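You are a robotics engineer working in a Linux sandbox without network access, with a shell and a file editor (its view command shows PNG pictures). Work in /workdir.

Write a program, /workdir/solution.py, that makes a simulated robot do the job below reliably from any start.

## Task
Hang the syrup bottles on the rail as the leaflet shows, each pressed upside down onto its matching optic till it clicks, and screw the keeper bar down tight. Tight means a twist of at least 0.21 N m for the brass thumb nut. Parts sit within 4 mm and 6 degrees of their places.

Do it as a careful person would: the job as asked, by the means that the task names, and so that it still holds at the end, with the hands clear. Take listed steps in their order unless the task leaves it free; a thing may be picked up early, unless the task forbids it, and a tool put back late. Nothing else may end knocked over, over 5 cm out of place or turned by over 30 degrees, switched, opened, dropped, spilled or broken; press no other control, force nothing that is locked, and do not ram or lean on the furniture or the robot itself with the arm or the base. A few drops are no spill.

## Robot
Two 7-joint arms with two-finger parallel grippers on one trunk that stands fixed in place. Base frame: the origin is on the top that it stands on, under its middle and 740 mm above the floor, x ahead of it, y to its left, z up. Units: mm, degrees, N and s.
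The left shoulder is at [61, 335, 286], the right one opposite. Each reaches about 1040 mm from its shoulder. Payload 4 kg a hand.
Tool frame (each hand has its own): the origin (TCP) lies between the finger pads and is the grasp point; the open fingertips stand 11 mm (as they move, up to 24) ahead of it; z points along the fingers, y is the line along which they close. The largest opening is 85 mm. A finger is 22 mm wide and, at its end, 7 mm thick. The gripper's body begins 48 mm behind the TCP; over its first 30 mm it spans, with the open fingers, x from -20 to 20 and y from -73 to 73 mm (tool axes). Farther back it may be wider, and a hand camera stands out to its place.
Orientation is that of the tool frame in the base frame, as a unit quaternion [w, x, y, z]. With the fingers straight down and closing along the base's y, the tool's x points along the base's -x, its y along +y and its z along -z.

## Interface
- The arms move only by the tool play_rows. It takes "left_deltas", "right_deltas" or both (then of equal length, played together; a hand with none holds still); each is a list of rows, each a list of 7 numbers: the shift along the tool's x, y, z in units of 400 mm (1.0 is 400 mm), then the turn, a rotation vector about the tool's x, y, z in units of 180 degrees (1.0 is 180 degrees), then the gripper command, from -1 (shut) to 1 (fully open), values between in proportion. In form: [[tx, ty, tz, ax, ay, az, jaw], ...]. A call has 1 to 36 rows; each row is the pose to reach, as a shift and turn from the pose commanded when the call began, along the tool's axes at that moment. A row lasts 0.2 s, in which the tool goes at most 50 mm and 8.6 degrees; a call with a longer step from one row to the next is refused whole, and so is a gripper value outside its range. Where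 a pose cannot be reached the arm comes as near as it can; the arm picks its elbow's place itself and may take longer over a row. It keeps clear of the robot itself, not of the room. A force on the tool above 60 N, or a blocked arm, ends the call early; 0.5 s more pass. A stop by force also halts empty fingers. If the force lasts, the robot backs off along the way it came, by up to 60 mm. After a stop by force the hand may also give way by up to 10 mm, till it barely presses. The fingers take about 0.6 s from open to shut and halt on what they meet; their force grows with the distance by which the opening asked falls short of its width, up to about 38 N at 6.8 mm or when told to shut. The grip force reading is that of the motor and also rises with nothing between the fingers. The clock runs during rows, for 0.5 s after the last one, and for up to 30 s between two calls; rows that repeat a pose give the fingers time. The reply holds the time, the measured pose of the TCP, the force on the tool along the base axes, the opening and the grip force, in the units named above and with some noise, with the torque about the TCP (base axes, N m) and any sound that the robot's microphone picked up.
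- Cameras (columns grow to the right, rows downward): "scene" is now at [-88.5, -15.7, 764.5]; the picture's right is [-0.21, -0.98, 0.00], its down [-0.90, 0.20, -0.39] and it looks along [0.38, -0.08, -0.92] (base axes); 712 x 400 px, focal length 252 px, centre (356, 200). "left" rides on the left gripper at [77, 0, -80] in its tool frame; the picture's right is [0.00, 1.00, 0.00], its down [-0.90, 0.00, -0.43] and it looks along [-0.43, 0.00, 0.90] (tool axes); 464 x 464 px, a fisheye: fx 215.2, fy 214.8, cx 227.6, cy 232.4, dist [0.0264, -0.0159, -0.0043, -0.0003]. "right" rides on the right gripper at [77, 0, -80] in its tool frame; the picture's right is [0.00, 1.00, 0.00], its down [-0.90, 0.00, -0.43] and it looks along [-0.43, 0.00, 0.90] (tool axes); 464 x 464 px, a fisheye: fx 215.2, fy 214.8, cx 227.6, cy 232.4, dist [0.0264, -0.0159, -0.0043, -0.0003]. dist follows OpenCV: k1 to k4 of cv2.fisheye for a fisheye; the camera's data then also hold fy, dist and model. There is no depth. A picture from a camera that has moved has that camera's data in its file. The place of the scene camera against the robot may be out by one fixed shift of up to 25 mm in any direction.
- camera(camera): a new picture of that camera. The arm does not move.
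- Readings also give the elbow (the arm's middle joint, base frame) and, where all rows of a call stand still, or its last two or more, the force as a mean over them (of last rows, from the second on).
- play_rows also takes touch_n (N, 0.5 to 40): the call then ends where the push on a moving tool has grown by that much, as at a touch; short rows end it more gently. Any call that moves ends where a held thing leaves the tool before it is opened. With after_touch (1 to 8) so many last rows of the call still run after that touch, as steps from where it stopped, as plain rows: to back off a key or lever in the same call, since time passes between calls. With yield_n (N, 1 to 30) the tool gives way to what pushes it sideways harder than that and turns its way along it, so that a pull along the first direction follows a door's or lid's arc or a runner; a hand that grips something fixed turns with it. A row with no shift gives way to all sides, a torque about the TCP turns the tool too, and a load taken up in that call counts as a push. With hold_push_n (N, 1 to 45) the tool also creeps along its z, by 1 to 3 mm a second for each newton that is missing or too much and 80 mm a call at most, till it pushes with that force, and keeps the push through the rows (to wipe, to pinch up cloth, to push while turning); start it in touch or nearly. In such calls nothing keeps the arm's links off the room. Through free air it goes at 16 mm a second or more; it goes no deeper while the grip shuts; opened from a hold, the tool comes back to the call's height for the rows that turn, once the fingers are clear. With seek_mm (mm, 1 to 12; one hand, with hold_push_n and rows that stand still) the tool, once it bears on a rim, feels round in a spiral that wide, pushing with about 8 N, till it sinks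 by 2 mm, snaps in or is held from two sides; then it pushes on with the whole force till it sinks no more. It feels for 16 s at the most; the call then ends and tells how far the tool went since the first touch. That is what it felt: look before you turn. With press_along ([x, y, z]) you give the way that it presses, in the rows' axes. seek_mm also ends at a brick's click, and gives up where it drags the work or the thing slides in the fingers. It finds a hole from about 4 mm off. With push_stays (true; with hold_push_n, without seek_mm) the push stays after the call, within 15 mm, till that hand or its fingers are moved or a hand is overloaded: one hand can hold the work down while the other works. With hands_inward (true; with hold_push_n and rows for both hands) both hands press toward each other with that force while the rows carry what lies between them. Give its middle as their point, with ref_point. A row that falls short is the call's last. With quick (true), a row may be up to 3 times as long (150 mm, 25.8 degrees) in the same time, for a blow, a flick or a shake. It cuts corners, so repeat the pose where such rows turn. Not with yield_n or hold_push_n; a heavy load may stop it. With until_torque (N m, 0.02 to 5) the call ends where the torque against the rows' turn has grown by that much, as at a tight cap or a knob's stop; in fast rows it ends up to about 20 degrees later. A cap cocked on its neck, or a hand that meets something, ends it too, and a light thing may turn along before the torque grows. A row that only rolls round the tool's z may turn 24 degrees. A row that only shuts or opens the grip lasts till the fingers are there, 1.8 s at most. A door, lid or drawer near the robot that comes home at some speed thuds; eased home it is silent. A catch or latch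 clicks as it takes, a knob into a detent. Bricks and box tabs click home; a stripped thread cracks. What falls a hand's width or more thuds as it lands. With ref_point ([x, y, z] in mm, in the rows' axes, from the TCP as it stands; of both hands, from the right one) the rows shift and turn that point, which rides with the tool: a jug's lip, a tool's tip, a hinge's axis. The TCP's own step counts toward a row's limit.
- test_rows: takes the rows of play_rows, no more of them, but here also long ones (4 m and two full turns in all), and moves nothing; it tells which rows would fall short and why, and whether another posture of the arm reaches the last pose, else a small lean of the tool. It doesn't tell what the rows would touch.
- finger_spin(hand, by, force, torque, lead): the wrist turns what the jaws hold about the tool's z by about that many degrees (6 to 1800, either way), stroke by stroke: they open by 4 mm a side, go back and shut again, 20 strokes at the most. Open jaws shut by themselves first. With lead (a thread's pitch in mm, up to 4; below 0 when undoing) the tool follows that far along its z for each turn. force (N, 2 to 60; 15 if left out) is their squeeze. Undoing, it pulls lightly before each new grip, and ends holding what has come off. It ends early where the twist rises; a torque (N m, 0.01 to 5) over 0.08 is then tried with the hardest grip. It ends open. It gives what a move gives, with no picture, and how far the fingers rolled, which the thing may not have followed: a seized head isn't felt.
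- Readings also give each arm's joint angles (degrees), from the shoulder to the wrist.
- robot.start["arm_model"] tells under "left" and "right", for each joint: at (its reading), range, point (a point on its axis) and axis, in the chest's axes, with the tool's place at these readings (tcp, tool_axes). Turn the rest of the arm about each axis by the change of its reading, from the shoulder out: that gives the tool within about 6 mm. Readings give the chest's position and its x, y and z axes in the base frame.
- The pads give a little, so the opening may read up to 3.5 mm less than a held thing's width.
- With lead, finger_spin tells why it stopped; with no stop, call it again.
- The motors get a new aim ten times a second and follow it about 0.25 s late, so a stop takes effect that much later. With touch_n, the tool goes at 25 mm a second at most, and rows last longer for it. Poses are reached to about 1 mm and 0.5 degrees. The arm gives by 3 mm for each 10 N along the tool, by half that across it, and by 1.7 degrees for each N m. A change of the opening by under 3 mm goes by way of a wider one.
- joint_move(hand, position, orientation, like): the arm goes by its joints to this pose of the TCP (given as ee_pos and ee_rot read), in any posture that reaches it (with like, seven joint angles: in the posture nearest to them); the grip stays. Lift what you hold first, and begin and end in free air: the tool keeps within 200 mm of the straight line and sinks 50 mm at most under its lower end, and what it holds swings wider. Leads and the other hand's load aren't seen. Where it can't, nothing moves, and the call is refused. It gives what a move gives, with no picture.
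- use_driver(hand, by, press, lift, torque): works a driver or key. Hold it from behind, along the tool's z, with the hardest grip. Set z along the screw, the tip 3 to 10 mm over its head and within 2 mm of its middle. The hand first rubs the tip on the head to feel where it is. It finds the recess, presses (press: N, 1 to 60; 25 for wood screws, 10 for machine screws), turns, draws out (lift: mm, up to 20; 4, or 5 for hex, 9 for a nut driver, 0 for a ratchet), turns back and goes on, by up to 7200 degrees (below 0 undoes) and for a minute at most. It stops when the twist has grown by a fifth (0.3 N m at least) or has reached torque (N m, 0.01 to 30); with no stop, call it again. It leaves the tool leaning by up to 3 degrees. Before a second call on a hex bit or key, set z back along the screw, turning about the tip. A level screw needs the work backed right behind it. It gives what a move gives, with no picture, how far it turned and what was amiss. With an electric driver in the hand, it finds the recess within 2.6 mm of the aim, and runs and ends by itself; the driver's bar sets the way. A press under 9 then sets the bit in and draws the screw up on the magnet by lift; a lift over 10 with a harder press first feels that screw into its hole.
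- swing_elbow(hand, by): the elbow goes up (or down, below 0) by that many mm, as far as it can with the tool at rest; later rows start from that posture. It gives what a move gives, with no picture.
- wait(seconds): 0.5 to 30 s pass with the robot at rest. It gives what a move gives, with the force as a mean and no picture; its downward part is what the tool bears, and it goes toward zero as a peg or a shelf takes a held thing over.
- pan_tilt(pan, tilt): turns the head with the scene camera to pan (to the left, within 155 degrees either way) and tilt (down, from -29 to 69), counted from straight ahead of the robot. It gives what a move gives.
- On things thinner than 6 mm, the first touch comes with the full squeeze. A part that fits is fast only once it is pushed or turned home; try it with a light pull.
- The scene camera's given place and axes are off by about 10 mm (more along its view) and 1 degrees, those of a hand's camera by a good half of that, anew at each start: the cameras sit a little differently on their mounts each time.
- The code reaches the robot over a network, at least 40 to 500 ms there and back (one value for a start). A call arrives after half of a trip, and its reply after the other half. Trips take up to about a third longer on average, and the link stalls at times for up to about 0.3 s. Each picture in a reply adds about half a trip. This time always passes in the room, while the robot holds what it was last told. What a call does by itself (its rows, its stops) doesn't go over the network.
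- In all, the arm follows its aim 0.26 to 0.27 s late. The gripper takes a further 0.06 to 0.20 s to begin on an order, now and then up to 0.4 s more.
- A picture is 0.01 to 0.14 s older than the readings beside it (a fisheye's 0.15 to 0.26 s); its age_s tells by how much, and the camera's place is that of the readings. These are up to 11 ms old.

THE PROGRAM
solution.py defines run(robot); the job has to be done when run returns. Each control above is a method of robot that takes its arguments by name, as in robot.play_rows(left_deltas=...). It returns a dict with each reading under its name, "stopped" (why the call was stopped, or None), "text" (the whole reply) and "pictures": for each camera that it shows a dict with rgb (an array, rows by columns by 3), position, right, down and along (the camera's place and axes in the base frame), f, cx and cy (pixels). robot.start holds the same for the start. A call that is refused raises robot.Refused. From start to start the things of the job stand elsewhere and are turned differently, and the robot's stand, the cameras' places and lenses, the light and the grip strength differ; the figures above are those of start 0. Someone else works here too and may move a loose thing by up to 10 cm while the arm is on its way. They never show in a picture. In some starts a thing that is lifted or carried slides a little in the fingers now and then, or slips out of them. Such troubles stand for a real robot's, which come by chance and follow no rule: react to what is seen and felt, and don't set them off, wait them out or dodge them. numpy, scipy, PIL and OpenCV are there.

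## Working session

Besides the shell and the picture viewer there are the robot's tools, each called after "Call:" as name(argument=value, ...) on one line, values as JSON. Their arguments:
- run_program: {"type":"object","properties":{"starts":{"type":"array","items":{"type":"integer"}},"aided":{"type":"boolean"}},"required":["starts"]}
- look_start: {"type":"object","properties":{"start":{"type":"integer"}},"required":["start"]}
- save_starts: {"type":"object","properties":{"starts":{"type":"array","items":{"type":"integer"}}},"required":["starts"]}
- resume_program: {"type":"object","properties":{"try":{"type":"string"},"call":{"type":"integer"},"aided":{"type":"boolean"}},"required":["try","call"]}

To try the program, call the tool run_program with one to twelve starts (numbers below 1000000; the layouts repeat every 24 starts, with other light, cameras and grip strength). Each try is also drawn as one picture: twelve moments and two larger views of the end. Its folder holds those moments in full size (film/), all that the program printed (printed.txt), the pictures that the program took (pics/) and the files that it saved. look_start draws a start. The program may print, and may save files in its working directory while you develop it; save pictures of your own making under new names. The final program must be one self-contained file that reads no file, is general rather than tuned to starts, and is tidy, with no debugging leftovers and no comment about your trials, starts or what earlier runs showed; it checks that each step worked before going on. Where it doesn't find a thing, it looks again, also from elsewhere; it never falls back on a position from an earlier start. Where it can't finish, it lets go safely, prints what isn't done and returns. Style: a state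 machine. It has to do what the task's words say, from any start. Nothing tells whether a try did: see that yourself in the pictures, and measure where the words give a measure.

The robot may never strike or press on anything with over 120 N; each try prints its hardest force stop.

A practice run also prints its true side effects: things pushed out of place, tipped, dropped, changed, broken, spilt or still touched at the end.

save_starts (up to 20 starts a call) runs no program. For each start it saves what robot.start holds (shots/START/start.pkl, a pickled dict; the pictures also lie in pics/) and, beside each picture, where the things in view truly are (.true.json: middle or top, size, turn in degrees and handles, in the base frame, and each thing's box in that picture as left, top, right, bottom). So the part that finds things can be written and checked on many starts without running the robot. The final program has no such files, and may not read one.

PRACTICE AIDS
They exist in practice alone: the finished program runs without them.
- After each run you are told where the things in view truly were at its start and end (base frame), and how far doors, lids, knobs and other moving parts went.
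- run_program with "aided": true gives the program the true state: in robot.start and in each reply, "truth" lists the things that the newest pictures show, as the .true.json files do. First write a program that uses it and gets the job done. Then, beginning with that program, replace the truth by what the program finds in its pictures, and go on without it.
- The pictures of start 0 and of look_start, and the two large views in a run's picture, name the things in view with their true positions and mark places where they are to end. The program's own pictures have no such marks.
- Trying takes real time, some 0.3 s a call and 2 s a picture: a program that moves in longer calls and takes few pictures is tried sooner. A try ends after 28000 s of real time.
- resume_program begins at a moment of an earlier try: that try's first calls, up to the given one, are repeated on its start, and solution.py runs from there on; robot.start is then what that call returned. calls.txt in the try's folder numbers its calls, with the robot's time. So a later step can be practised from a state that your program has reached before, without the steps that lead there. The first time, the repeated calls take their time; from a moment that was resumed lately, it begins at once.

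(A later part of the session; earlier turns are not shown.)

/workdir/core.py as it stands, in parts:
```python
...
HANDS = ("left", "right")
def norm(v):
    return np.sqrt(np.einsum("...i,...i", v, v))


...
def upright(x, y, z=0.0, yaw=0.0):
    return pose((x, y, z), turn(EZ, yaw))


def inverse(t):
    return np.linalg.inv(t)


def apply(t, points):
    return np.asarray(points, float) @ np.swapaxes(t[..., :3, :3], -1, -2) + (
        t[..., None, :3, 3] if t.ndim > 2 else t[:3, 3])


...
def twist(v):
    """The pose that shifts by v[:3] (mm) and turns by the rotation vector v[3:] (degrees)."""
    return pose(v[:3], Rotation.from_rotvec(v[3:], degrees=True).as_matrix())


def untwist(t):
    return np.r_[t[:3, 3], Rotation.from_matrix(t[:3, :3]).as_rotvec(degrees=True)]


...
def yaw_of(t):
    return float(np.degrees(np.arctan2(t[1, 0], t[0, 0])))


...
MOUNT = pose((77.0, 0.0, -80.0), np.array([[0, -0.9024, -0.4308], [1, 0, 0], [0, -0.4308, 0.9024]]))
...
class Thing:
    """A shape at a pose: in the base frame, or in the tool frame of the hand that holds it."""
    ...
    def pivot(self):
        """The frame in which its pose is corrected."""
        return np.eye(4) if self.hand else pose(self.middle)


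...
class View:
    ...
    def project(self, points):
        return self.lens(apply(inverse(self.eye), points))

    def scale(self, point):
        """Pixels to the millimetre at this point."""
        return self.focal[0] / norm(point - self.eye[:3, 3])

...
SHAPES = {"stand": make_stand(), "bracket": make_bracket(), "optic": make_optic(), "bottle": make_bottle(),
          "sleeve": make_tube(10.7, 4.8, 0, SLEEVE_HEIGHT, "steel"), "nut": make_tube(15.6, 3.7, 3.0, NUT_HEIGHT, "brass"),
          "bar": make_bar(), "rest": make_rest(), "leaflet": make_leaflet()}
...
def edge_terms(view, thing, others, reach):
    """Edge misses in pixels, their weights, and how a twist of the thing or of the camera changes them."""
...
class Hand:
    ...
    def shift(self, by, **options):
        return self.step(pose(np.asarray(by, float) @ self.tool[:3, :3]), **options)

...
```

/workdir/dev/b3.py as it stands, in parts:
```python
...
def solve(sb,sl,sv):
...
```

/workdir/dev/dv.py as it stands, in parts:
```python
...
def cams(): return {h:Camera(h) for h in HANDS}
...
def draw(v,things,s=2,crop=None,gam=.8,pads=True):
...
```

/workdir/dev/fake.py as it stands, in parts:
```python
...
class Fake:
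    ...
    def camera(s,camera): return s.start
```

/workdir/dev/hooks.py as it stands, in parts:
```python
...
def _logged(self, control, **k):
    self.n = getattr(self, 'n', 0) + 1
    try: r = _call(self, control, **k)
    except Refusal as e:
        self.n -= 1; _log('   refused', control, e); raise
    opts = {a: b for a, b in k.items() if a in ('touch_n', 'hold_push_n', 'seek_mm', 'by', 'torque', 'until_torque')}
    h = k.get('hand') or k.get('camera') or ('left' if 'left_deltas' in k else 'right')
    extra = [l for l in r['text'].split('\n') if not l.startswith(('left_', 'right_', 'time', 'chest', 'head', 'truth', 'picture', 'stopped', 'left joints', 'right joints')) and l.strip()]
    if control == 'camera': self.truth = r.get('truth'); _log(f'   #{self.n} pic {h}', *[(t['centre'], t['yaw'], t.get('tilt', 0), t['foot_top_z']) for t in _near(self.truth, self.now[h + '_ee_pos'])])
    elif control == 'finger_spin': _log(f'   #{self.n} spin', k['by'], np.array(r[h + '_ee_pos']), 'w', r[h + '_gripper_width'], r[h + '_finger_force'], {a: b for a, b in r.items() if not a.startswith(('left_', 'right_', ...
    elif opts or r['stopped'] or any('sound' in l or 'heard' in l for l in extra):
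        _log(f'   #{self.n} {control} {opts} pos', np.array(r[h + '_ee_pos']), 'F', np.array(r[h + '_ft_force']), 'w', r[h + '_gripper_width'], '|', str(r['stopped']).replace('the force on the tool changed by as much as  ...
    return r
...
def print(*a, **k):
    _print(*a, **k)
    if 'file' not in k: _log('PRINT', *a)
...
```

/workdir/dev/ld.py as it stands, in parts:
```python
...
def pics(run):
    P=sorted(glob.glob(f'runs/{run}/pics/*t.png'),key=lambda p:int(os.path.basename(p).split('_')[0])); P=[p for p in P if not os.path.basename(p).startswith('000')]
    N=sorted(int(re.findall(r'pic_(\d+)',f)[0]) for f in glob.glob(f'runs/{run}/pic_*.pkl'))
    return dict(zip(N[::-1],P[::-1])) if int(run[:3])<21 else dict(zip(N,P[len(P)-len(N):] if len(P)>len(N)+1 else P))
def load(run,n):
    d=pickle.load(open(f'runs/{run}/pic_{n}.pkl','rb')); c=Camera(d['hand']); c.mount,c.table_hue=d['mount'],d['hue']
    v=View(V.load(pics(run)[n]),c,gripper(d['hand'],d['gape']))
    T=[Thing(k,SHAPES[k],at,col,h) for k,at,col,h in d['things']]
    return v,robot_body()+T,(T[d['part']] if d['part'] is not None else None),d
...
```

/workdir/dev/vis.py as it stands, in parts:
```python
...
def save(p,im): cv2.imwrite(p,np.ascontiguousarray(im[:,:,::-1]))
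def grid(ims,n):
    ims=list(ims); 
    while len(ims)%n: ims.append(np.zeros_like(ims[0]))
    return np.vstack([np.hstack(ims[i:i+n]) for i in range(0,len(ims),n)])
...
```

View /workdir/v/a.png

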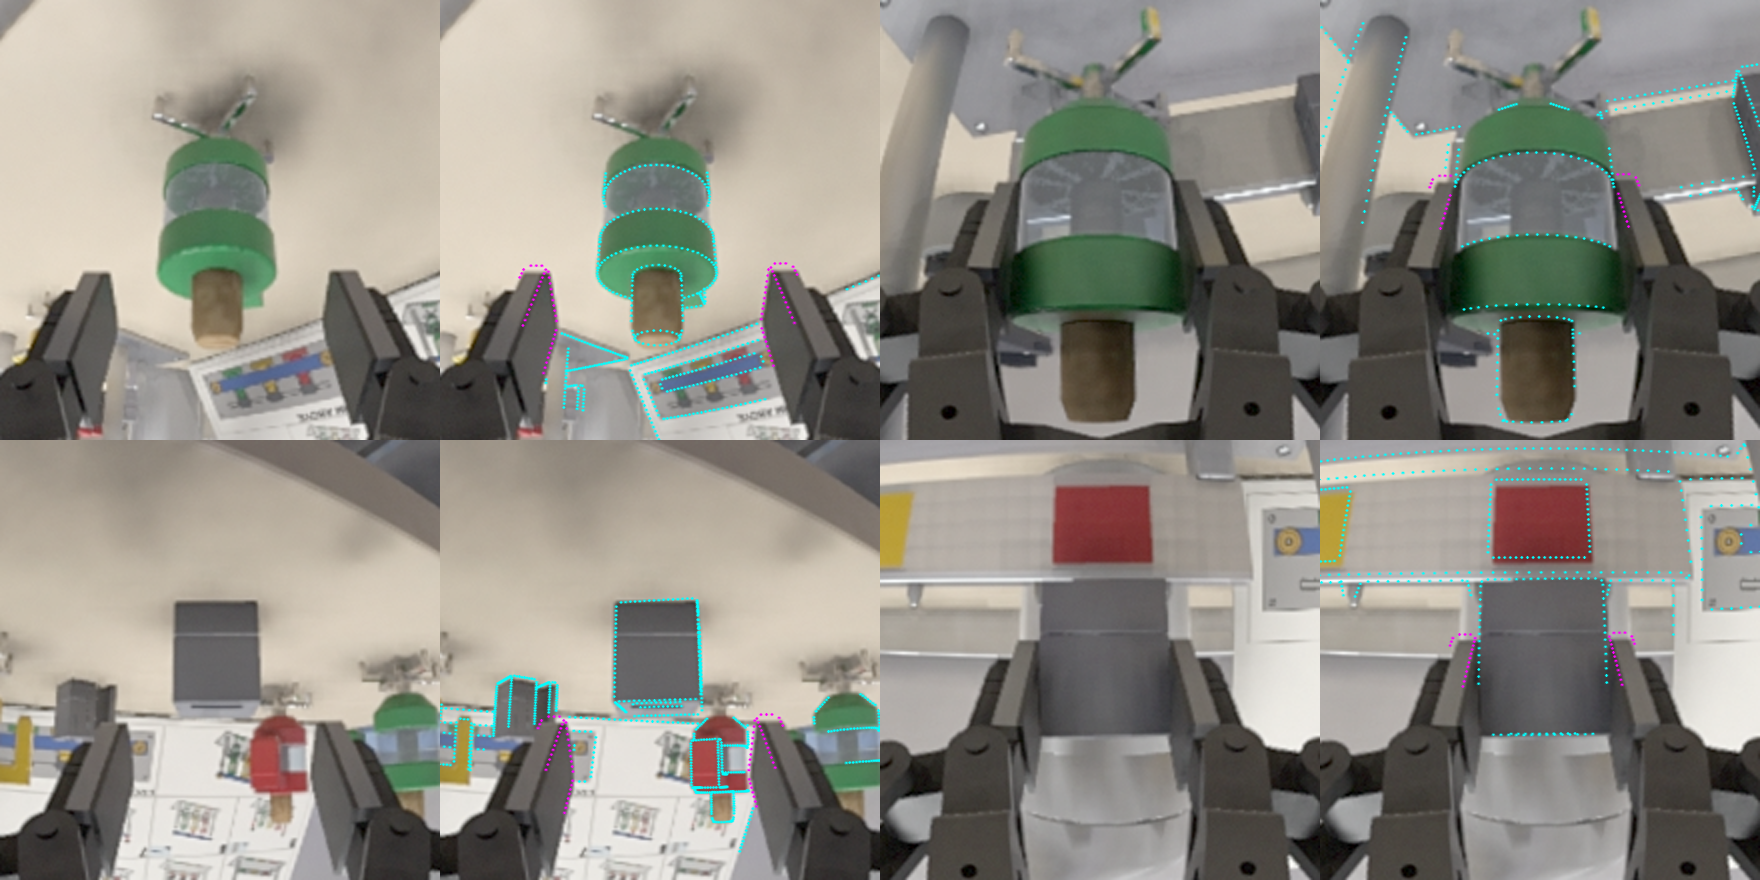

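```bash
cd /workdir && export OMP_NUM_THREADS=1 OPENBLAS_NUM_THREADS=1; cat dev/q7.py; cat > dev/r8.py <<'E'
from dev.ld import *
import sys
ims=[]
for a in sys.argv[1:]:
    r,n=a.split(':'); run=glob.glob(f'runs/{r}')[0][5:]; v,T,p,d=load(run,int(n))
    last=[k for k in sorted(pics(run)) if k>45 and pickle.load(open(f'runs/{run}/pic_{k}.pkl','rb'))['hand']==d['hand']][0]
    v.camera.mount=pickle.load(open(f'runs/{run}/pic_{last}.pkl','rb'))['mount']
    print(a,d['hand'],d['gape'],untwist(v.camera.mount))
    c=v.project(apply(v.tool,[0,d['gape']/2,0])).astype(int)
    ims+=[draw(v,[],5,(c[0]-35,c[1]-40,c[0]+35,c[1]+40),.5)]
V.save('v/a.png',V.grid(ims,5))
E
python -m dev.r8 $(python - <<'E'
import glob,re
for r in ('021_start71','021_start62'):
    N=sorted(int(re.findall(r'pic_(\d+)',f)[0]) for f in glob.glob(f'/workdir/runs/{r}/pic_*.pkl'))
    print(*[f'{r}:{N[i]}' for i in (0,4,6,7,8)])
E
)
```

```text
from dev.q6 import *
def true_things(d,T):
    out=[]
    for p in T:
        if p.kind in ('bracket','optic','sleeve','nut','bottle') and not p.hand and abs(p.at[2,3])<1:
            e,t=truth_of(d,p,p.at)
            if e is None or norm(e)>4: continue
            q=p.moved(shifted(p.at,-e*[1,1,0]))
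            out.append(q)
    return out
if __name__=='__main__':
  for run in sorted(os.listdir('runs')):
    if run[:3] not in ('013','019','020'): continue
    for hand in HANDS:
        views=[]; cam=None; jobs=[]
        for st,n in legs(run):
            if run=='020_start59' and 50<n<340: continue
            if st not in('approach','settle','inspect'): continue
            v,T,p,d=load(run,n)
            if v.hand!=hand: continue
            cam=cam or v.camera; v.camera=cam; jobs.append((v,true_things(d,T),T))
        if len(jobs)<2: continue
        m0=cam.mount.copy()
        for reach in (3,2,2,1.5,1.5):
            h=np.diag(np.array([3,3,3,1,1,1.])**-2); g=np.zeros(6)
            for v,TT,T in jobs:
                for t in TT:
                    if v.scale(t.middle)<.55: continue
                    miss,w,_,j=edge_terms(v,t,TT+[x for x in T if x.kind in('stand','bar','robot','leaflet')],reach)
                    w=w*min(1,25/(w.sum()+1e-9)); h+=j.T@(j*w[:,None]); g+=j.T@(w*miss)
            cam.mount=cam.mount@twist(np.linalg.solve(h,g))
        D=MOUNT@cam.mount@inverse(MOUNT@m0)
        dm=untwist(inverse(m0)@cam.mount)
        print(run,hand,len(jobs),'shift(tool)',MOUNT[:3,:3]@dm[:3],'rot(tool)',MOUNT[:3,:3]@dm[3:],'sd',np.sqrt(np.diag(np.linalg.inv(h))),'mount',untwist(m0).round(1))
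021_start71:5 right 85.2 [ 0.33  6.74  4.4   0.01 -0.38  0.59]
021_start71:28 left 85.2 [ 0.62 -2.54 14.07  0.13 -0.43 -0.07]
021_start71:40 right 54.2 [ 0.33  6.74  4.4   0.01 -0.38  0.59]
021_start71:51 right 38.3 [ 0.33  6.74  4.4   0.01 -0.38  0.59]
021_start71:57 right 54.5 [ 0.33  6.74  4.4   0.01 -0.38  0.59]
021_start62:6 right 85.2 [  0.47   1.36 -15.64   0.21  -0.65   0.24]
021_start62:24 left 85.1 [-3.42  0.81 10.06  0.06  0.1   0.22]
021_start62:37 right 52.3 [  0.47   1.36 -15.64   0.21  -0.65   0.24]
021_start62:45 right 35.6 [  0.47   1.36 -15.64   0.21  -0.65   0.24]
021_start62:48 right 35.6 [  0.47   1.36 -15.64   0.21  -0.65   0.24]
```

View /workdir/v/a.png

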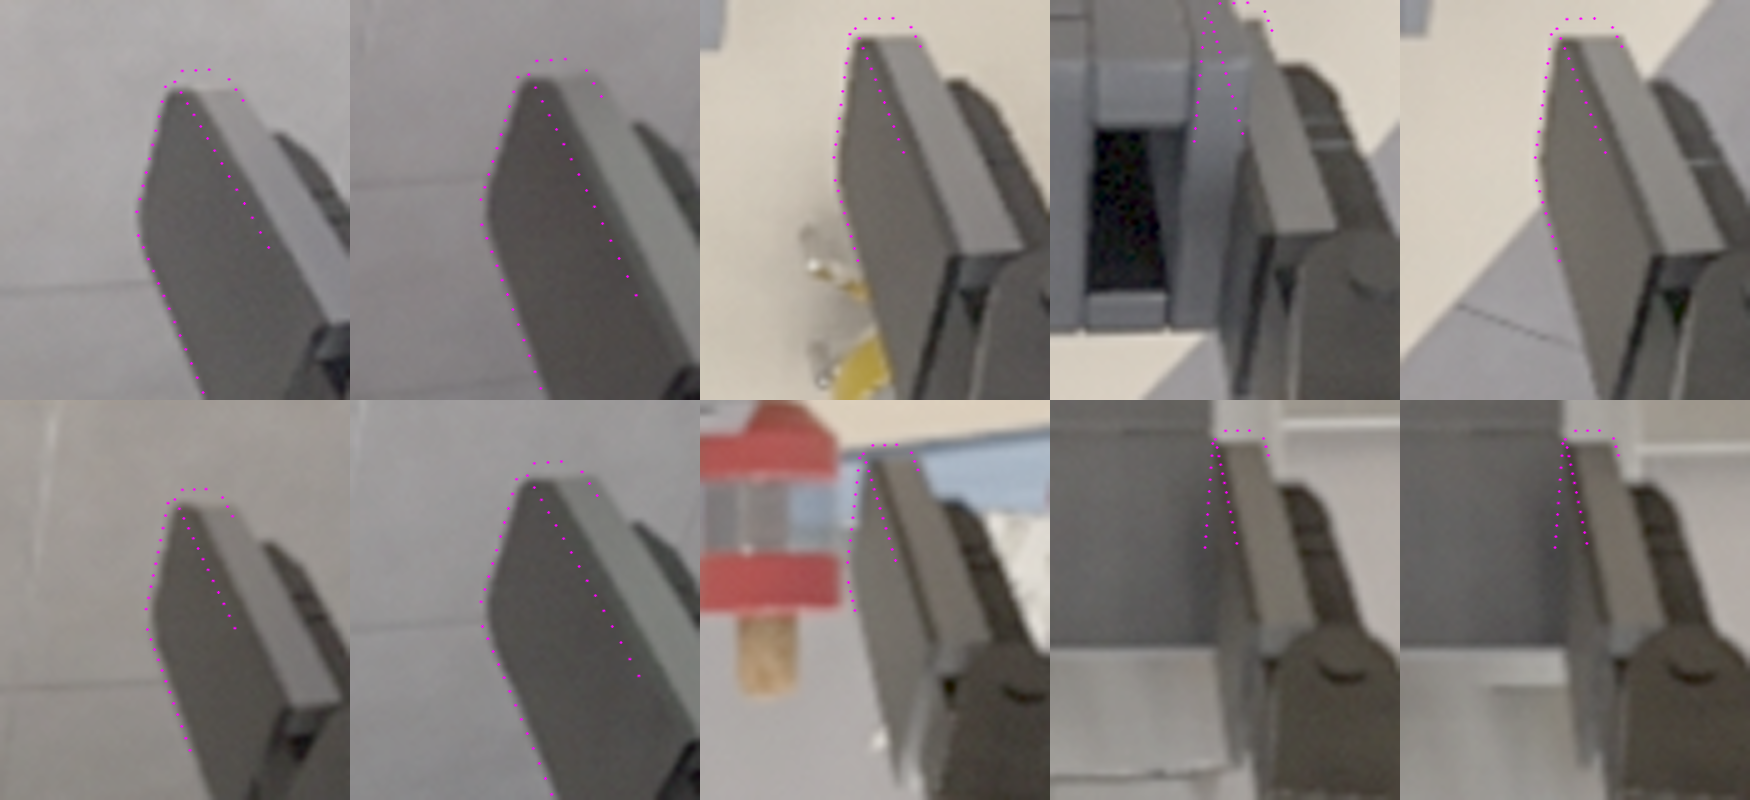

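```bash
cd /workdir && export OMP_NUM_THREADS=1 OPENBLAS_NUM_THREADS=1; cat dev/q6.py | head -30; cat > dev/s2.py <<'E'
# reference mounts from whole runs: stand free, standing parts at their true places, no pads
from dev.ld import *
import sys
def true_things(d):
    out=[]
    for t in d['truth'] or []:
        k=t['name'].split()[-1]; x,y,z=t['centre']; yaw=t['yaw']-90; col=t['name'].split()[0]
        if k=='leaflet' or abs(t['foot_top_z'][0])>0.6 or t['tilt'] not in (0,180) or k=='bar': continue
        if k=='optic': at=upright(x,y,0,yaw)@upright(8.2,0)
        elif k=='bottle': at=upright(x,y,0,yaw+180)
        else: at=upright(x,y,0,yaw)
        if k!='bottle' and t['tilt']: continue
        out.append(Thing(k,SHAPES[k],at,col))
    return out
def terms(v,T,TT,stand,reach):
    H=np.zeros((12,12)); g=np.zeros(12); O=[t for t in T if t.kind!='stand']+[stand]
    for t in [stand]+TT:
        if t is not stand and v.scale(t.middle)<.6: continue
        oth=O if t is stand else [o for o in O if o.hand or norm(o.middle-t.middle)>15]
        miss,w,jt,jc=edge_terms(v,t,oth,reach)
        if not len(miss): continue
        w=w*min(1,(40 if t is stand else 12)/(w.sum()+1e-9)); J=np.hstack([jc,jt*(t is stand)]); H+=J.T@(J*w[:,None]); g+=J.T@(w*miss)
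    return H,g
def reference(run,last=10**9):
    N=[n for n in sorted(pics(run)) if n<last]; d=pickle.load(open(f'runs/{run}/pic_{N[7]}.pkl','rb'))
    stand=[Thing(k,SHAPES[k],at) for k,at,c,h in d['things'] if k=='stand'][0]; s0=stand.at.copy(); C=cams()
    for n in N[6:]:
        d=pickle.load(open(f'runs/{run}/pic_{n}.pkl','rb')); C[d['hand']].mount=d['mount']; C[d['hand']].table_hue=d['hue']
    M0={h:C[h].mount.copy() for h in C}
    for reach in (3,2.5,2,1.5):
        H=np.diag(np.r_[[5,5,5,1,1,1]*2,5,5,.05,.02,.02,2.]**-2); G=np.zeros(18)
        for n in N:
            v,T,p,d=load(run,n); v.camera=C[v.hand]; h,g=terms(v,T,true_things(d),stand,reach); i=np.r_[np.arange(6)+6*HANDS.index(v.hand),12:18]
            H[np.ix_(i,i)]+=h; G[i]+=g
        x=np.linalg.solve(H,G).reshape(3,6)
        for h,s in zip(HANDS,x): C[h].mount=C[h].mount@twist(s)
        stand.at=stand.pivot@twist(x[2])@inverse(stand.pivot)@stand.at
    sd=np.sqrt(np.diag(np.linalg.inv(H))).reshape(3,6)
    for i,h in enumerate(HANDS):
        dm=untwist(inverse(M0[h])@C[h].mount); print(run,h,'shift(tool)',MOUNT[:3,:3]@dm[:3],'rot',MOUNT[:3,:3]@dm[3:],'sd',sd[i],'last',x[i][:3])
    print('stand',s0[:2,3],'%.2f'%yaw_of(s0),'->',stand.at[:2,3],'%.2f'%yaw_of(stand.at),flush=True)
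    pickle.dump(({h:(C[h].mount,C[h].table_hue) for h in C},stand.at),open(f'dev/scenes/ref_{run}.pkl','wb'))
if __name__=='__main__':
    for a in sys.argv[1:]:
        r,n=a.split(':'); reference(r,int(n))
E
(python -m dev.s2 021_start62:9999 020_start53:999 020_start55:999 020_start56:999 & python -m dev.s2 021_start70:460 021_start71:520 020_start54:999 020_start58:999; wait)
```

```text
from dev.ld import *
import sys,copy
def legs(run):
    L=open(f'runs/{run}/log.txt').read().split('\n'); st=None
    for l in L:
        if l and l[0]!=' ' and not l.startswith('PRINT'): st=l.split()[0]
        m=re.match(r'\s+#(\d+) pic',l)
        if m: yield st,int(m.group(1))
CEN={'optic':(-8,0,51.5)}
def truth_of(d,p,at):
    c=apply(at,CEN.get(p.kind,p.shape.middle if p.kind!='nut' else (0,0,9)))
    T=[t for t in d['truth'] if p.kind in t['name']]
    if not T: return None,None
    t=min(T,key=lambda t:norm(np.array(t['centre'])-c)); return c-np.array(t['centre']),t
def pads_of(v): return Thing("pads", v.screens[0].shape, np.eye(4), hand=v.hand)
if __name__=='__main__':
  R={}
  for run in sorted(os.listdir('runs')):
    if run[:3] not in ('013','014','017','018','019','020'): continue
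    seen=0
    for st,n in legs(run):
        if st not in('approach','align'): continue
        v,T,p,d=load(run,n)
        if run=='020_start59' and 50<n<340: continue
        stand=[t for t in T if t.kind=='stand'][0]; O=without(T,p); row=[]
        pd=pads_of(v); sc=v.screens; v.screens=sc[1:]; fit({pd:(2,2,.01,.01,.01,.01)},[v],T); v.screens=sc
        if st=='approach':
            f,m=follow_part(p,v,O); e,_=truth_of(d,p,f.at)
            if e is None: continue
            row=[e@v.tool[:3,:3]]
021_start70 left shift(tool) [ 0.29 -0.49  0.07] rot [ 0.03 -0.07 -0.03] sd [0.1  0.1  0.09 0.03 0.02 0.02] last [-0.03 -0.02 -0.02]
021_start70 right shift(tool) [ 0.58  0.07 -0.22] rot [-0.05 -0.02  0.01] sd [0.08 0.08 0.07 0.02 0.02 0.01] last [-0.03 -0.06 -0.04]
stand [179.4  -40.45] 0.02 -> [179.59 -40.1 ] 0.03
021_start62 left shift(tool) [ 0.98 -0.38  1.1 ] rot [-0.02 -0.19 -0.02] sd [0.09 0.11 0.07 0.03 0.02 0.02] last [-0.06 -0.14  0.05]
021_start62 right shift(tool) [ 0.77 -0.05 -0.3 ] rot [ 0.03 -0.04 -0.06] sd [0.07 0.07 0.05 0.02 0.01 0.01] last [-0.01 -0.02 -0.04]
stand [ 179.68 -240.01] -0.02 -> [ 179.36 -240.27] -0.02
020_start53 left shift(tool) [ 1.39 -0.73  1.35] rot [-0.04 -0.24 -0.01] sd [0.28 0.3  0.22 0.06 0.05 0.03] last [-0.1  -0.11  0.13]
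020_start53 right shift(tool) [ 0.32 -0.15 -0.14] rot [-0.06  0.03  0.03] sd [0.13 0.12 0.11 0.02 0.03 0.02] last [-0.01 -0.01 -0.01]
stand [ 179.2  -240.41] 0.05 -> [ 179.42 -239.69] -0.03
020_start55 left shift(tool) [ 1.01 -1.13  2.04] rot [-0.19  0.16  0.05] sd [0.52 0.86 0.8  0.16 0.09 0.06] last [-0.11 -0.24  0.09]
020_start55 right shift(tool) [ 2.07 -1.1   0.75] rot [-0.1  -0.25 -0.07] sd [0.17 0.2  0.13 0.04 0.03 0.02] last [-0.07 -0.12 -0.01]
stand [ 179.81 -240.41] -0.06 -> [ 179.61 -240.1 ] -0.11
021_start71 left shift(tool) [ 0.81 -0.3   0.5 ] rot [-0.03 -0.13 -0.04] sd [0.08 0.09 0.06 0.02 0.02 0.01] last [-0.07 -0.09  0.01]
021_start71 right shift(tool) [ 0.92 -0.61 -0.05] rot [-0.12 -0.09  0.07] sd [0.07 0.07 0.05 0.02 0.02 0.01] last [-0.06 -0.06 -0.05]
stand [ 179.86 -239.76] -0.06 -> [ 180.28 -239.97] -0.00
020_start54 left shift(tool) [ 0.55 -2.91  0.21] rot [-0.66 -0.12 -0.1 ] sd [0.85 0.92 1.21 0.17 0.13 0.08] last [-0.52 -0.04  0.02]
020_start54 right shift(tool) [ 0.68  0.41 -0.32] rot [ 0.02 -0.12 -0.06] sd [0.17 0.16 0.12 0.04 0.03 0.02] last [ 0.04 -0.07 -0.04]
stand [ 179.75 -240.16] 0.02 -> [ 180.13 -239.98] 0.00
020_start56 left shift(tool) [-0.06 -0.15  0.95] rot [ 0.04  0.11 -0.06] sd [0.17 0.17 0.17 0.04 0.03 0.02] last [-0.01 -0.02  0.05]
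020_start56 right shift(tool) [-0.71  0.7  -0.14] rot [0.04 0.06 0.08] sd [0.14 0.14 0.11 0.03 0.03 0.02] last [0.07 0.02 0.04]
stand [ 179.39 -240.21] 0.12 -> [ 179.74 -239.91] 0.11
020_start58 left shift(tool) [0.68 0.05 0.44] rot [-0.04  0.01 -0.17] sd [0.21 0.2  0.18 0.04 0.05 0.03] last [-0.03 -0.19 -0.03]
020_start58 right shift(tool) [ 0.4  -0.45  0.01] rot [-0.07 -0.07  0.06] sd [0.14 0.13 0.12 0.03 0.03 0.02] last [ 0.01 -0.01  0.02]
stand [ 180.   -239.99] 0.08 -> [ 180.46 -239.88] 0.05
```

```bash
cd /workdir; ls; ls src dev; wc -l src/*; cat src/a0_head* src/a_math* src/b_shape* src/c_view*
```

```text
core.py
dev
dev.sh
lg
lgn
log.txt
mk.sh
pics
res.sh
runs
shots
solution.py
src
start0
tru.py
v
dev:
a.py
b1.pkl
b1.py
b2.py
b2_1.0.pkl
b2_2.0.pkl
b3.py
b4.py
bundle.py
c1.py
c2.py
c3.py
c4.py
c5.py
c6.py
c7.py
c8.py
c9.py
dv.py
e1.py
e2.py
e3.py
e4.py
e5.py
e6.py
e7.py
fake.py
hooks.py
k1.py
l1.py
l2.py
ld.py
lib0.py
lint.py
p1.py
p2.py
pf.py
q1.py
q2.py
q3.py
q4.py
q5.py
q6.py
q7.py
r1.py
r2.py
r3.py
r4.py
r5.py
r6.py
r7.py
r8.py
s1.py
s2.py
scenes
shapes.py
stands.pkl
t0.py
tr.py
vis.py

src:
a0_head.py
a_math.py
b_shape.py
c_view.py
d_parts.py
e_arm.py
f_plan.py
g_grasp.py
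h_fit.py
i_find.py
k_scene.py
l_planner.py
m_rig.py
n_pilot.py
p_job.py
z_run.py
    8 src/a0_head.py
   70 src/a_math.py
  123 src/b_shape.py
  194 src/c_view.py
  172 src/d_parts.py
  122 src/e_arm.py
  140 src/f_plan.py
   78 src/g_grasp.py
   84 src/h_fit.py
  201 src/i_find.py
   61 src/k_scene.py
  178 src/l_planner.py
  135 src/m_rig.py
   93 src/n_pilot.py
  342 src/p_job.py
    2 src/z_run.py
 2003 total
import functools
import itertools

import cv2
import numpy as np
from scipy import ndimage
from scipy.spatial.transform import Rotation

EX, EY, EZ = np.eye(3)
HANDS = ("left", "right")


def norm(v):
    return np.sqrt(np.einsum("...i,...i", v, v))


def unit(v):
    v = np.asarray(v, float)
    return v / (norm(v)[..., None] + 1e-12)


def wrap(angle, period=360.0):
    return (angle + period / 2) % period - period / 2


def turn(axis, degrees):
    """Rotation matrices about one unit axis, for one angle or an array of them."""
    k = np.array([[0, -axis[2], axis[1]], [axis[2], 0, -axis[0]], [-axis[1], axis[0], 0]])
    a = np.radians(np.asarray(degrees, float))[..., None, None]
    return np.eye(3) + np.sin(a) * k + (1 - np.cos(a)) * (k @ k)


def pose(position=(0, 0, 0), rotation=np.eye(3)):
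    position, rotation = np.asarray(position, float), np.asarray(rotation, float)
    out = np.zeros(np.broadcast_shapes(position.shape[:-1], rotation.shape[:-2]) + (4, 4))
    out[..., :3, :3], out[..., :3, 3], out[..., 3, 3] = rotation, position, 1
    return out


def upright(x, y, z=0.0, yaw=0.0):
    return pose((x, y, z), turn(EZ, yaw))


def inverse(t):
    return np.linalg.inv(t)


def apply(t, points):
    return np.asarray(points, float) @ np.swapaxes(t[..., :3, :3], -1, -2) + (
        t[..., None, :3, 3] if t.ndim > 2 else t[:3, 3])


def shifted(t, by):
    out = np.array(t)
    out[..., :3, 3] += by
    return out


def twist(v):
    """The pose that shifts by v[:3] (mm) and turns by the rotation vector v[3:] (degrees)."""
    return pose(v[:3], Rotation.from_rotvec(v[3:], degrees=True).as_matrix())


def untwist(t):
    return np.r_[t[:3, 3], Rotation.from_matrix(t[:3, :3]).as_rotvec(degrees=True)]


def between(a, b, share):
    """The pose that lies this share of the straight way from a to b."""
    return a @ twist(untwist(inverse(a) @ b) * share)


def yaw_of(t):
    return float(np.degrees(np.arctan2(t[1, 0], t[0, 0])))


def angle_between(a, b):
    return np.degrees(np.arccos(np.clip(np.sum(unit(a) * unit(b), axis=-1), -1, 1)))
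class Shape:
    """Boxes and turned solids, with the edges and the patches of colour that a camera can see on them."""

    def __init__(self, spacing=2.0):
        self.spacing = spacing
        self.boxes, self.cones, self.outlines = [], [], []
        self.points, self.tangents = np.zeros((0, 3)), np.zeros((0, 3))
        self.patches, self.tones = [], []

    def _count(self, length):
        return max(2, int(length / self.spacing))

    def _add(self, points, tangents):
        self.points = np.vstack([self.points, points])
        self.tangents = np.vstack([self.tangents, np.broadcast_to(tangents, points.shape)])

    def line(self, a, b):
        a, b = np.array(a, float), np.array(b, float)
        n = self._count(norm(b - a))
        self._add(a + (b - a) * ((np.arange(n) + 1) / (n + 1))[:, None], unit(b - a))

    def loop(self, *corners):
        for a, b in zip(corners, corners[1:] + corners[:1]):
            self.line(a, b)

    def ring(self, radius, z, at=(0, 0), arc=(-180, 180)):
        n = max(8, self._count(radius * np.radians(arc[1] - arc[0])))
        a = np.radians(arc[0] + (arc[1] - arc[0]) * (np.arange(n) + 0.5) / n)
        c, s = np.cos(a), np.sin(a)
        self._add(np.column_stack([at[0] + radius * c, at[1] + radius * s, np.full(n, z)]),
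                  np.column_stack([-s, c, 0 * c]))

    def box(self, x, y, z, edges="xyz"):
        lo, hi = np.array([sorted(x), sorted(y), sorted(z)], float).T
        self.boxes.append((lo, hi))
        for axis in ("xyz".index(e) for e in edges):
            for corner in itertools.product(*[(lo[i],) if i == axis else (lo[i], hi[i]) for i in range(3)]):
                self.line(corner, corner + np.eye(3)[axis] * (hi - lo))

    def lathe(self, profile, at=(0, 0), outline=True):
        """A solid turned about an upright axis; profile lists (radius, height) upward."""
        for (r0, z0), (r1, z1) in zip(profile, profile[1:]):
            self.cones.append((*at, r0, z0, r1, z1))
            if outline:
                n = self._count(np.hypot(r1 - r0, z1 - z0))
                for s in (np.arange(n) + 1) / (n + 1):
                    self.outlines.append((*at, r0 + (r1 - r0) * s, z0 + (z1 - z0) * s, (r1 - r0) / (z1 - z0)))

    def paint(self, tone, xs, ys, zs):
        for point in itertools.product(xs, ys, zs):
            self.patches.append(point)
            self.tones.append(tone)

    def paint_round(self, tone, radius, zs, angles=range(0, 360, 30)):
        for a in np.radians(angles):
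            self.paint(tone, [radius * np.cos(a)], [radius * np.sin(a)], zs)

    def edges(self, eye):
        """Edge points and their tangents, with the outlines as seen from eye (own frame)."""
        if not self.outlines:
            return self.points, self.tangents
        x, y, r, z, slope = np.tile(np.array(self.outlines), (2, 1)).T
        cosine = (r + slope * (eye[2] - z)) / (np.hypot(eye[0] - x, eye[1] - y) + 1e-9)
        side = np.repeat([1, -1], len(self.outlines))
        a = np.arctan2(eye[1] - y, eye[0] - x) + side * np.arccos(np.clip(cosine, -1, 1))
        c, s, shown = np.cos(a), np.sin(a), np.abs(cosine) < 0.9
        return (np.vstack([self.points, np.column_stack([x + r * c, y + r * s, z])[shown]]),
                np.vstack([self.tangents, unit(np.column_stack([slope * c, slope * s, 1 + 0 * c]))[shown]]))

    def hides(self, points, eye, grow=-0.3):
        """Whether the solids, grown by so much, stand between each point and the eye."""
        ray = (eye - points)[:, None]
        ray = np.where(np.abs(ray) < 1e-6, 1e-6, ray)
        start = points[:, None]
        hidden = np.zeros(len(points), bool)
        if self.boxes:
            lo, hi = np.array(self.boxes).transpose(1, 0, 2)
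            a, b = (lo - grow - start) / ray, (hi + grow - start) / ray
            hidden |= (np.maximum(np.minimum(a, b).max(2), 0) < np.minimum(np.maximum(a, b).min(2), 1)).any(1)
        if self.cones:
            x, y, r0, z0, r1, z1 = np.array(self.cones).T
            a, b = (z0 - grow - start[..., 2]) / ray[..., 2], (z1 + grow - start[..., 2]) / ray[..., 2]
            near, far = np.maximum(np.minimum(a, b), 0), np.minimum(np.maximum(a, b), 1)
            slope = (r1 - r0) / (z1 - z0)
            px, py, pr = start[..., 0] - x, start[..., 1] - y, r0 + grow + slope * (start[..., 2] - z0)
            dx, dy, dr = ray[..., 0], ray[..., 1], slope * ray[..., 2]
            qa, qb, qc = dx ** 2 + dy ** 2 - dr ** 2, px * dx + py * dy - pr * dr, px ** 2 + py ** 2 - pr ** 2
            best = np.clip(-qb / np.where(np.abs(qa) < 1e-9, 1e-9, qa), near, far)
            least = np.min([qa * t * t + 2 * qb * t + qc for t in (near, far, best)], axis=0)
            hidden |= ((least < 0) & (near < far)).any(1)
        return hidden

    def distance(self, points):
        """Distance of each point from the solids; below zero inside them."""
        gaps = []
        if self.boxes:
            lo, hi = np.array(self.boxes).transpose(1, 0, 2)
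            d = np.maximum(lo - points[:, None], points[:, None] - hi)
            gaps.append(norm(np.maximum(d, 0)) + np.minimum(d.max(2), 0))
        if self.cones:
            x, y, r0, z0, r1, z1 = np.array(self.cones).T
            z = points[:, 2:]
            radius = r0 + (r1 - r0) * np.clip((z - z0) / (z1 - z0), 0, 1)
            out, up = np.hypot(points[:, :1] - x, points[:, 1:2] - y) - radius, np.maximum(z0 - z, z - z1)
            gaps.append(np.hypot(np.maximum(out, 0), np.maximum(up, 0)) + np.minimum(np.maximum(out, up), 0))
        return np.hstack(gaps).min(1)

    def corners(self):
        """Points whose hull holds the shape."""
        out = [c for lo, hi in self.boxes for c in itertools.product(*zip(lo, hi))]
        for x, y, r0, z0, r1, z1 in self.cones:
            out += [(x + r * np.cos(a), y + r * np.sin(a), z) for r, z in ((r0, z0), (r1, z1))
                    for a in np.arange(8) * np.pi / 4]
        return np.array(out)

    def middle(self):
        return (self.corners.min(0) + self.corners.max(0)) / 2

    def radius(self):
        return norm(self.corners - self.middle).max() + 2
MOUNT = pose((77.0, 0.0, -80.0), np.array([[0, -0.9024, -0.4308], [1, 0, 0], [0, -0.4308, 0.9024]]))
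COLOURS = ("green", "yellow", "red")


class Thing:
    """A shape at a pose: in the base frame, or in the tool frame of the hand that holds it."""

    def __init__(self, kind, shape, at, colour=None, hand=None):
        self.kind, self.shape, self.at, self.colour, self.hand = kind, shape, at, colour, hand

    def __str__(self):
        return f"{self.colour} {self.kind}" if self.colour else self.kind

    def moved(self, at):
        return Thing(self.kind, self.shape, at, self.colour, self.hand)

    @property
    def middle(self):
        return apply(self.at, self.shape.middle)

    @property
    def pivot(self):
        """The frame in which its pose is corrected."""
        return np.eye(4) if self.hand else pose(self.middle)


class Camera:
    """What is learnt of a hand's camera: how it sits off its given place, and the table's hue in it."""

    def __init__(self, hand):
        self.hand, self.mount, self.table_hue = hand, np.eye(4), -0.28


def sample(image, pixels, how=cv2.INTER_LINEAR):
    flat = np.asarray(pixels, np.float32).reshape(-1, 2)
    rows = np.zeros((len(flat) // 1024 + 1, 1024, 2), np.float32)
    rows.reshape(-1, 2)[:len(flat)] = flat
    out = cv2.remap(image, rows, None, how)
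    return out.reshape(-1, *image.shape[2:])[:len(flat)].reshape(*pixels.shape[:-1], *image.shape[2:])


def ramp(value, zero, one):
    return np.clip((value - zero) / (one - zero), 0, 1)


class View:
    """One picture of a hand's camera."""

    def __init__(self, picture, camera, screens):
        self.camera, self.hand, self.screens = camera, camera.hand, screens
        axes = np.column_stack([picture[k] for k in ("right", "down", "along")])
        self.given = pose(picture["position"], Rotation.from_matrix(axes).as_matrix())
        self.tool = self.given @ inverse(MOUNT)
        self.focal = np.array([picture["f"], picture["fy"]], float)
        self.centre = np.array([picture["cx"], picture["cy"]], float)
        self.dist = np.array(picture["dist"], float)
        self.rgb = np.asarray(picture["rgb"], np.float32)
        self._slopes = {}

    @property
    def eye(self):
        return self.given @ self.camera.mount

    def lens(self, p):
        r = np.hypot(p[..., 0], p[..., 1]) + 1e-9
        t = np.minimum(np.arctan2(r, p[..., 2]), 1.4)
        s, k = t * t, self.dist
        bent = t * (1 + s * (k[0] + s * (k[1] + s * (k[2] + s * k[3]))))
        return self.centre + self.focal * p[..., :2] * (bent / r)[..., None]

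    def project(self, points):
        return self.lens(apply(inverse(self.eye), points))

    def scale(self, point):
        """Pixels to the millimetre at this point."""
        return self.focal[0] / norm(point - self.eye[:3, 3])

    def inside(self, pixels, border=8):
        size = np.array(self.rgb.shape[1::-1])
        return (norm(pixels - self.centre) < 240 - border) & ((pixels > border) & (pixels < size - border)).all(-1)

    def place_of(self, thing):
        return self.tool @ thing.at if thing.hand else thing.at

    def blockers(self, thing, others, slack=5.0):
        """The things that may stand between the camera and this thing, were it to move by slack."""
        things = [thing] + [t for t in [*others, *self.screens] if t is not thing and t.hand in (None, self.hand)]
        toward = np.array([apply(self.place_of(t), t.shape.middle) for t in things]) - self.eye[:3, 3]
        radii, depth = np.array([t.shape.radius + slack * (t is thing) for t in things]), norm(toward)
        cones = np.where(depth > radii, np.degrees(np.arcsin(np.minimum(radii / depth, 1))), 180)
        near = (depth - radii < depth[0] + radii[0]) & (angle_between(toward, toward[0]) < cones + cones[0])
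        return [t for t, close in zip(things[1:], near[1:]) if close]

    def in_sight(self, points, blockers, own=None):
        """Which of these points (base frame) the picture shows."""
        eye, seen = self.eye[:3, 3], self.inside(self.project(points))
        for thing in [own] * (own is not None) + blockers:
            if seen.any():
                back = inverse(self.place_of(thing))
                seen[seen] = ~thing.shape.hides(apply(back, points[seen]), apply(back, eye), -0.3 if thing is own else 0.8)
        return seen

    def clear(self):
        """One at the pixels that show the room, zero at the rim and on the gripper."""
        offset = (np.stack(np.meshgrid(*[np.arange(2, n, 4) for n in self.rgb.shape[1::-1]]), -1) - self.centre) / self.focal
        rays = np.dstack([unit(offset) * np.sin(norm(offset))[..., None], np.cos(norm(offset))])
        seen = self.in_sight(apply(self.eye, 300 * rays.reshape(-1, 3)), self.screens).reshape(rays.shape[:2])
        return cv2.resize(cv2.erode(np.float32(seen), None), self.rgb.shape[1::-1])

    def edges(self, thing, blockers, most=400):
        """The thing's edge points in sight (base frame), their pixels and the edges' normals there."""
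        at = self.place_of(thing)
        points, tangents = thing.shape.edges(apply(inverse(at), self.eye[:3, 3]))
        every = len(points) // (2 * most) + 1
        points, tangents = apply(at, points[::every]), tangents[::every] @ at[:3, :3].T
        pixels = self.project(points)
        step = self.project(points + 0.2 * tangents) - pixels
        seen = self.in_sight(points, blockers, thing) & (norm(step) > 0.05 * self.scale(points))
        return points[seen], pixels[seen], unit(step[seen][:, ::-1] * [1, -1])

    def slopes(self, pixels, normals, blur=0.7):
        """How fast the colour changes across and along edges with these normals at these pixels."""
        if blur not in self._slopes:
            soft = cv2.GaussianBlur(128 * (self.rgb / 128) ** 1.5 / 1.5, (0, 0), blur)
            level = (cv2.GaussianBlur(self.rgb.mean(2), (0, 0), 6)[..., None] + 10) / 128
            self._slopes[blur] = [cv2.Scharr(soft, -1, *d) / 32 / level for d in ((1, 0), (0, 1))]
        gx, gy = (sample(g, pixels, cv2.INTER_CUBIC if blur < 1 else cv2.INTER_LINEAR) for g in self._slopes[blur])
        nx, ny = np.float32(normals[..., :1]), np.float32(normals[..., 1:])
        return norm(gx * nx + gy * ny), norm(gy * nx - gx * ny)

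    def match(self, pixels, normals, reach):
        """For each edge point, the distance along its normal to the picture's edge, and a weight."""
        steps = np.arange(-reach - 1, reach + 1.01, 0.5)
        at = pixels[:, None] + steps[:, None] * normals[:, None]
        along = normals[:, None, ::-1] * [1, -1]
        c = sum(self.slopes(at + s * along, normals[:, None])[0] for s in (-0.8, 0.8)) / 2
        mid = c[:, 1:-1]
        peak = (mid >= c[:, :-2]) & (mid > c[:, 2:])
        merit = peak * mid / (mid + 8) * np.exp(-0.5 * (steps[1:-1] / (0.7 * reach)) ** 2)
        i, k = np.arange(len(c)), merit.argmax(1) + 1
        low, top, high = c[i, k - 1], c[i, k], c[i, k + 1]
        offset = steps[k] + 0.25 * (low - high) / np.minimum(low - 2 * top + high, -1e-6)
        weight = (merit.max(1) > 0) * np.clip((top - 1.5) / 6, 0, 1)
        return np.where(weight > 0, offset, 0), weight

    def hues(self):
        """The logarithms of red and of blue over green."""
        red, green, blue = cv2.GaussianBlur(self.rgb + 8, (0, 0), 0.7).transpose(2, 0, 1)
        return np.log(red / green), np.log(blue / green)

    def tones(self):
        """For each named tone, how far each pixel has it."""
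        r, b = self.hues
        level = cv2.GaussianBlur(self.rgb.mean(2) + 4, (0, 0), 0.6)
        light = level / (cv2.medianBlur(np.uint8(self.rgb.mean(2)), 61) + 4.0)
        tones = {"green": ramp(r, -0.06, -0.25) * ramp(b, 0.02, -0.1),
                 "yellow": ramp(b, -0.33, -0.55) * ramp(r, -0.2, -0.05) * ramp(r, 0.6, 0.45),
                 "red": ramp(r, 0.25, 0.45) * ramp(b / np.maximum(r, 0.1), -0.9, -0.5),
                 "blue": ramp(b, 0.08, 0.2) * ramp(r, -0.15, -0.35),
                 "dark": ramp(light, 0.8, 0.55)}
        tones["vivid"] = np.max([tones[colour] for colour in COLOURS], axis=0)
        tones["plain"] = 1 - np.maximum(tones["vivid"], tones["blue"])
        tones["grey"] = tones["plain"] * ramp(b - r - self.camera.table_hue, 0.05, 0.15)
        tones["white"] = np.maximum(tones["grey"] * ramp(light, 0.9, 1.08), tones["plain"] * ramp(light, 1.02, 1.1))
        tones["dull"] = 1 - tones["white"]
        tones["steel"] = np.maximum(tones["white"], tones["grey"] * ramp(light, 0.6, 0.8))
        tones["brass"] = np.maximum(tones["yellow"], ramp(light, 1.0, 1.08))
        shiny = np.float32(np.maximum(tones["steel"], tones["brass"]))
        rings = [cv2.circle(np.zeros((2 * n + 1,) * 2, np.uint8), (n, n), n, 1) for n in (3, 4, 5, 7, 9, 12, 16)]
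        tones["bore"] = np.max([ramp(level / cv2.erode(level, ring), 0.95, 0.8)
                                * ramp(cv2.filter2D(shiny, -1, ring / ring.sum()), 0.2, 0.6) for ring in rings], axis=0)
        return {name: np.float32(tone) for name, tone in tones.items()}

    def support(self, thing, blockers, moves, blur):
        """Evidence for the thing after each move: sums and counts, of its edges and of its patches."""
        at = self.place_of(thing)
        moves = (moves @ self.tool[:3, :3].T if thing.hand else moves)[:, None]
        weight = min(self.scale(apply(at, thing.shape.middle)), 1.0) ** 2
        sums, counts = np.zeros((2, len(moves))), np.zeros((2, 1))
        points, _, normals = self.edges(thing, blockers, most=400 if len(moves) == 1 else 120)
        across, along = self.slopes(self.project(points + moves), normals, blur)
        edge = np.maximum(across - along, 0)
        sums[0], counts[0] = (edge / (edge + 4 / blur)).sum(1), len(points)
        if len(thing.shape.patches):
            points, tones = apply(at, thing.shape.patches), np.array(thing.shape.tones)
            seen = self.in_sight(points, blockers, thing)
            for tone in set(tones[seen]):
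                pixels = self.project(points[seen & (tones == tone)] + moves)
                sums[1] += sample(self.tones[thing.colour if tone == "own" else tone], pixels).sum(1)
            counts[1] = seen.sum()
        return weight * sums, weight * counts
```

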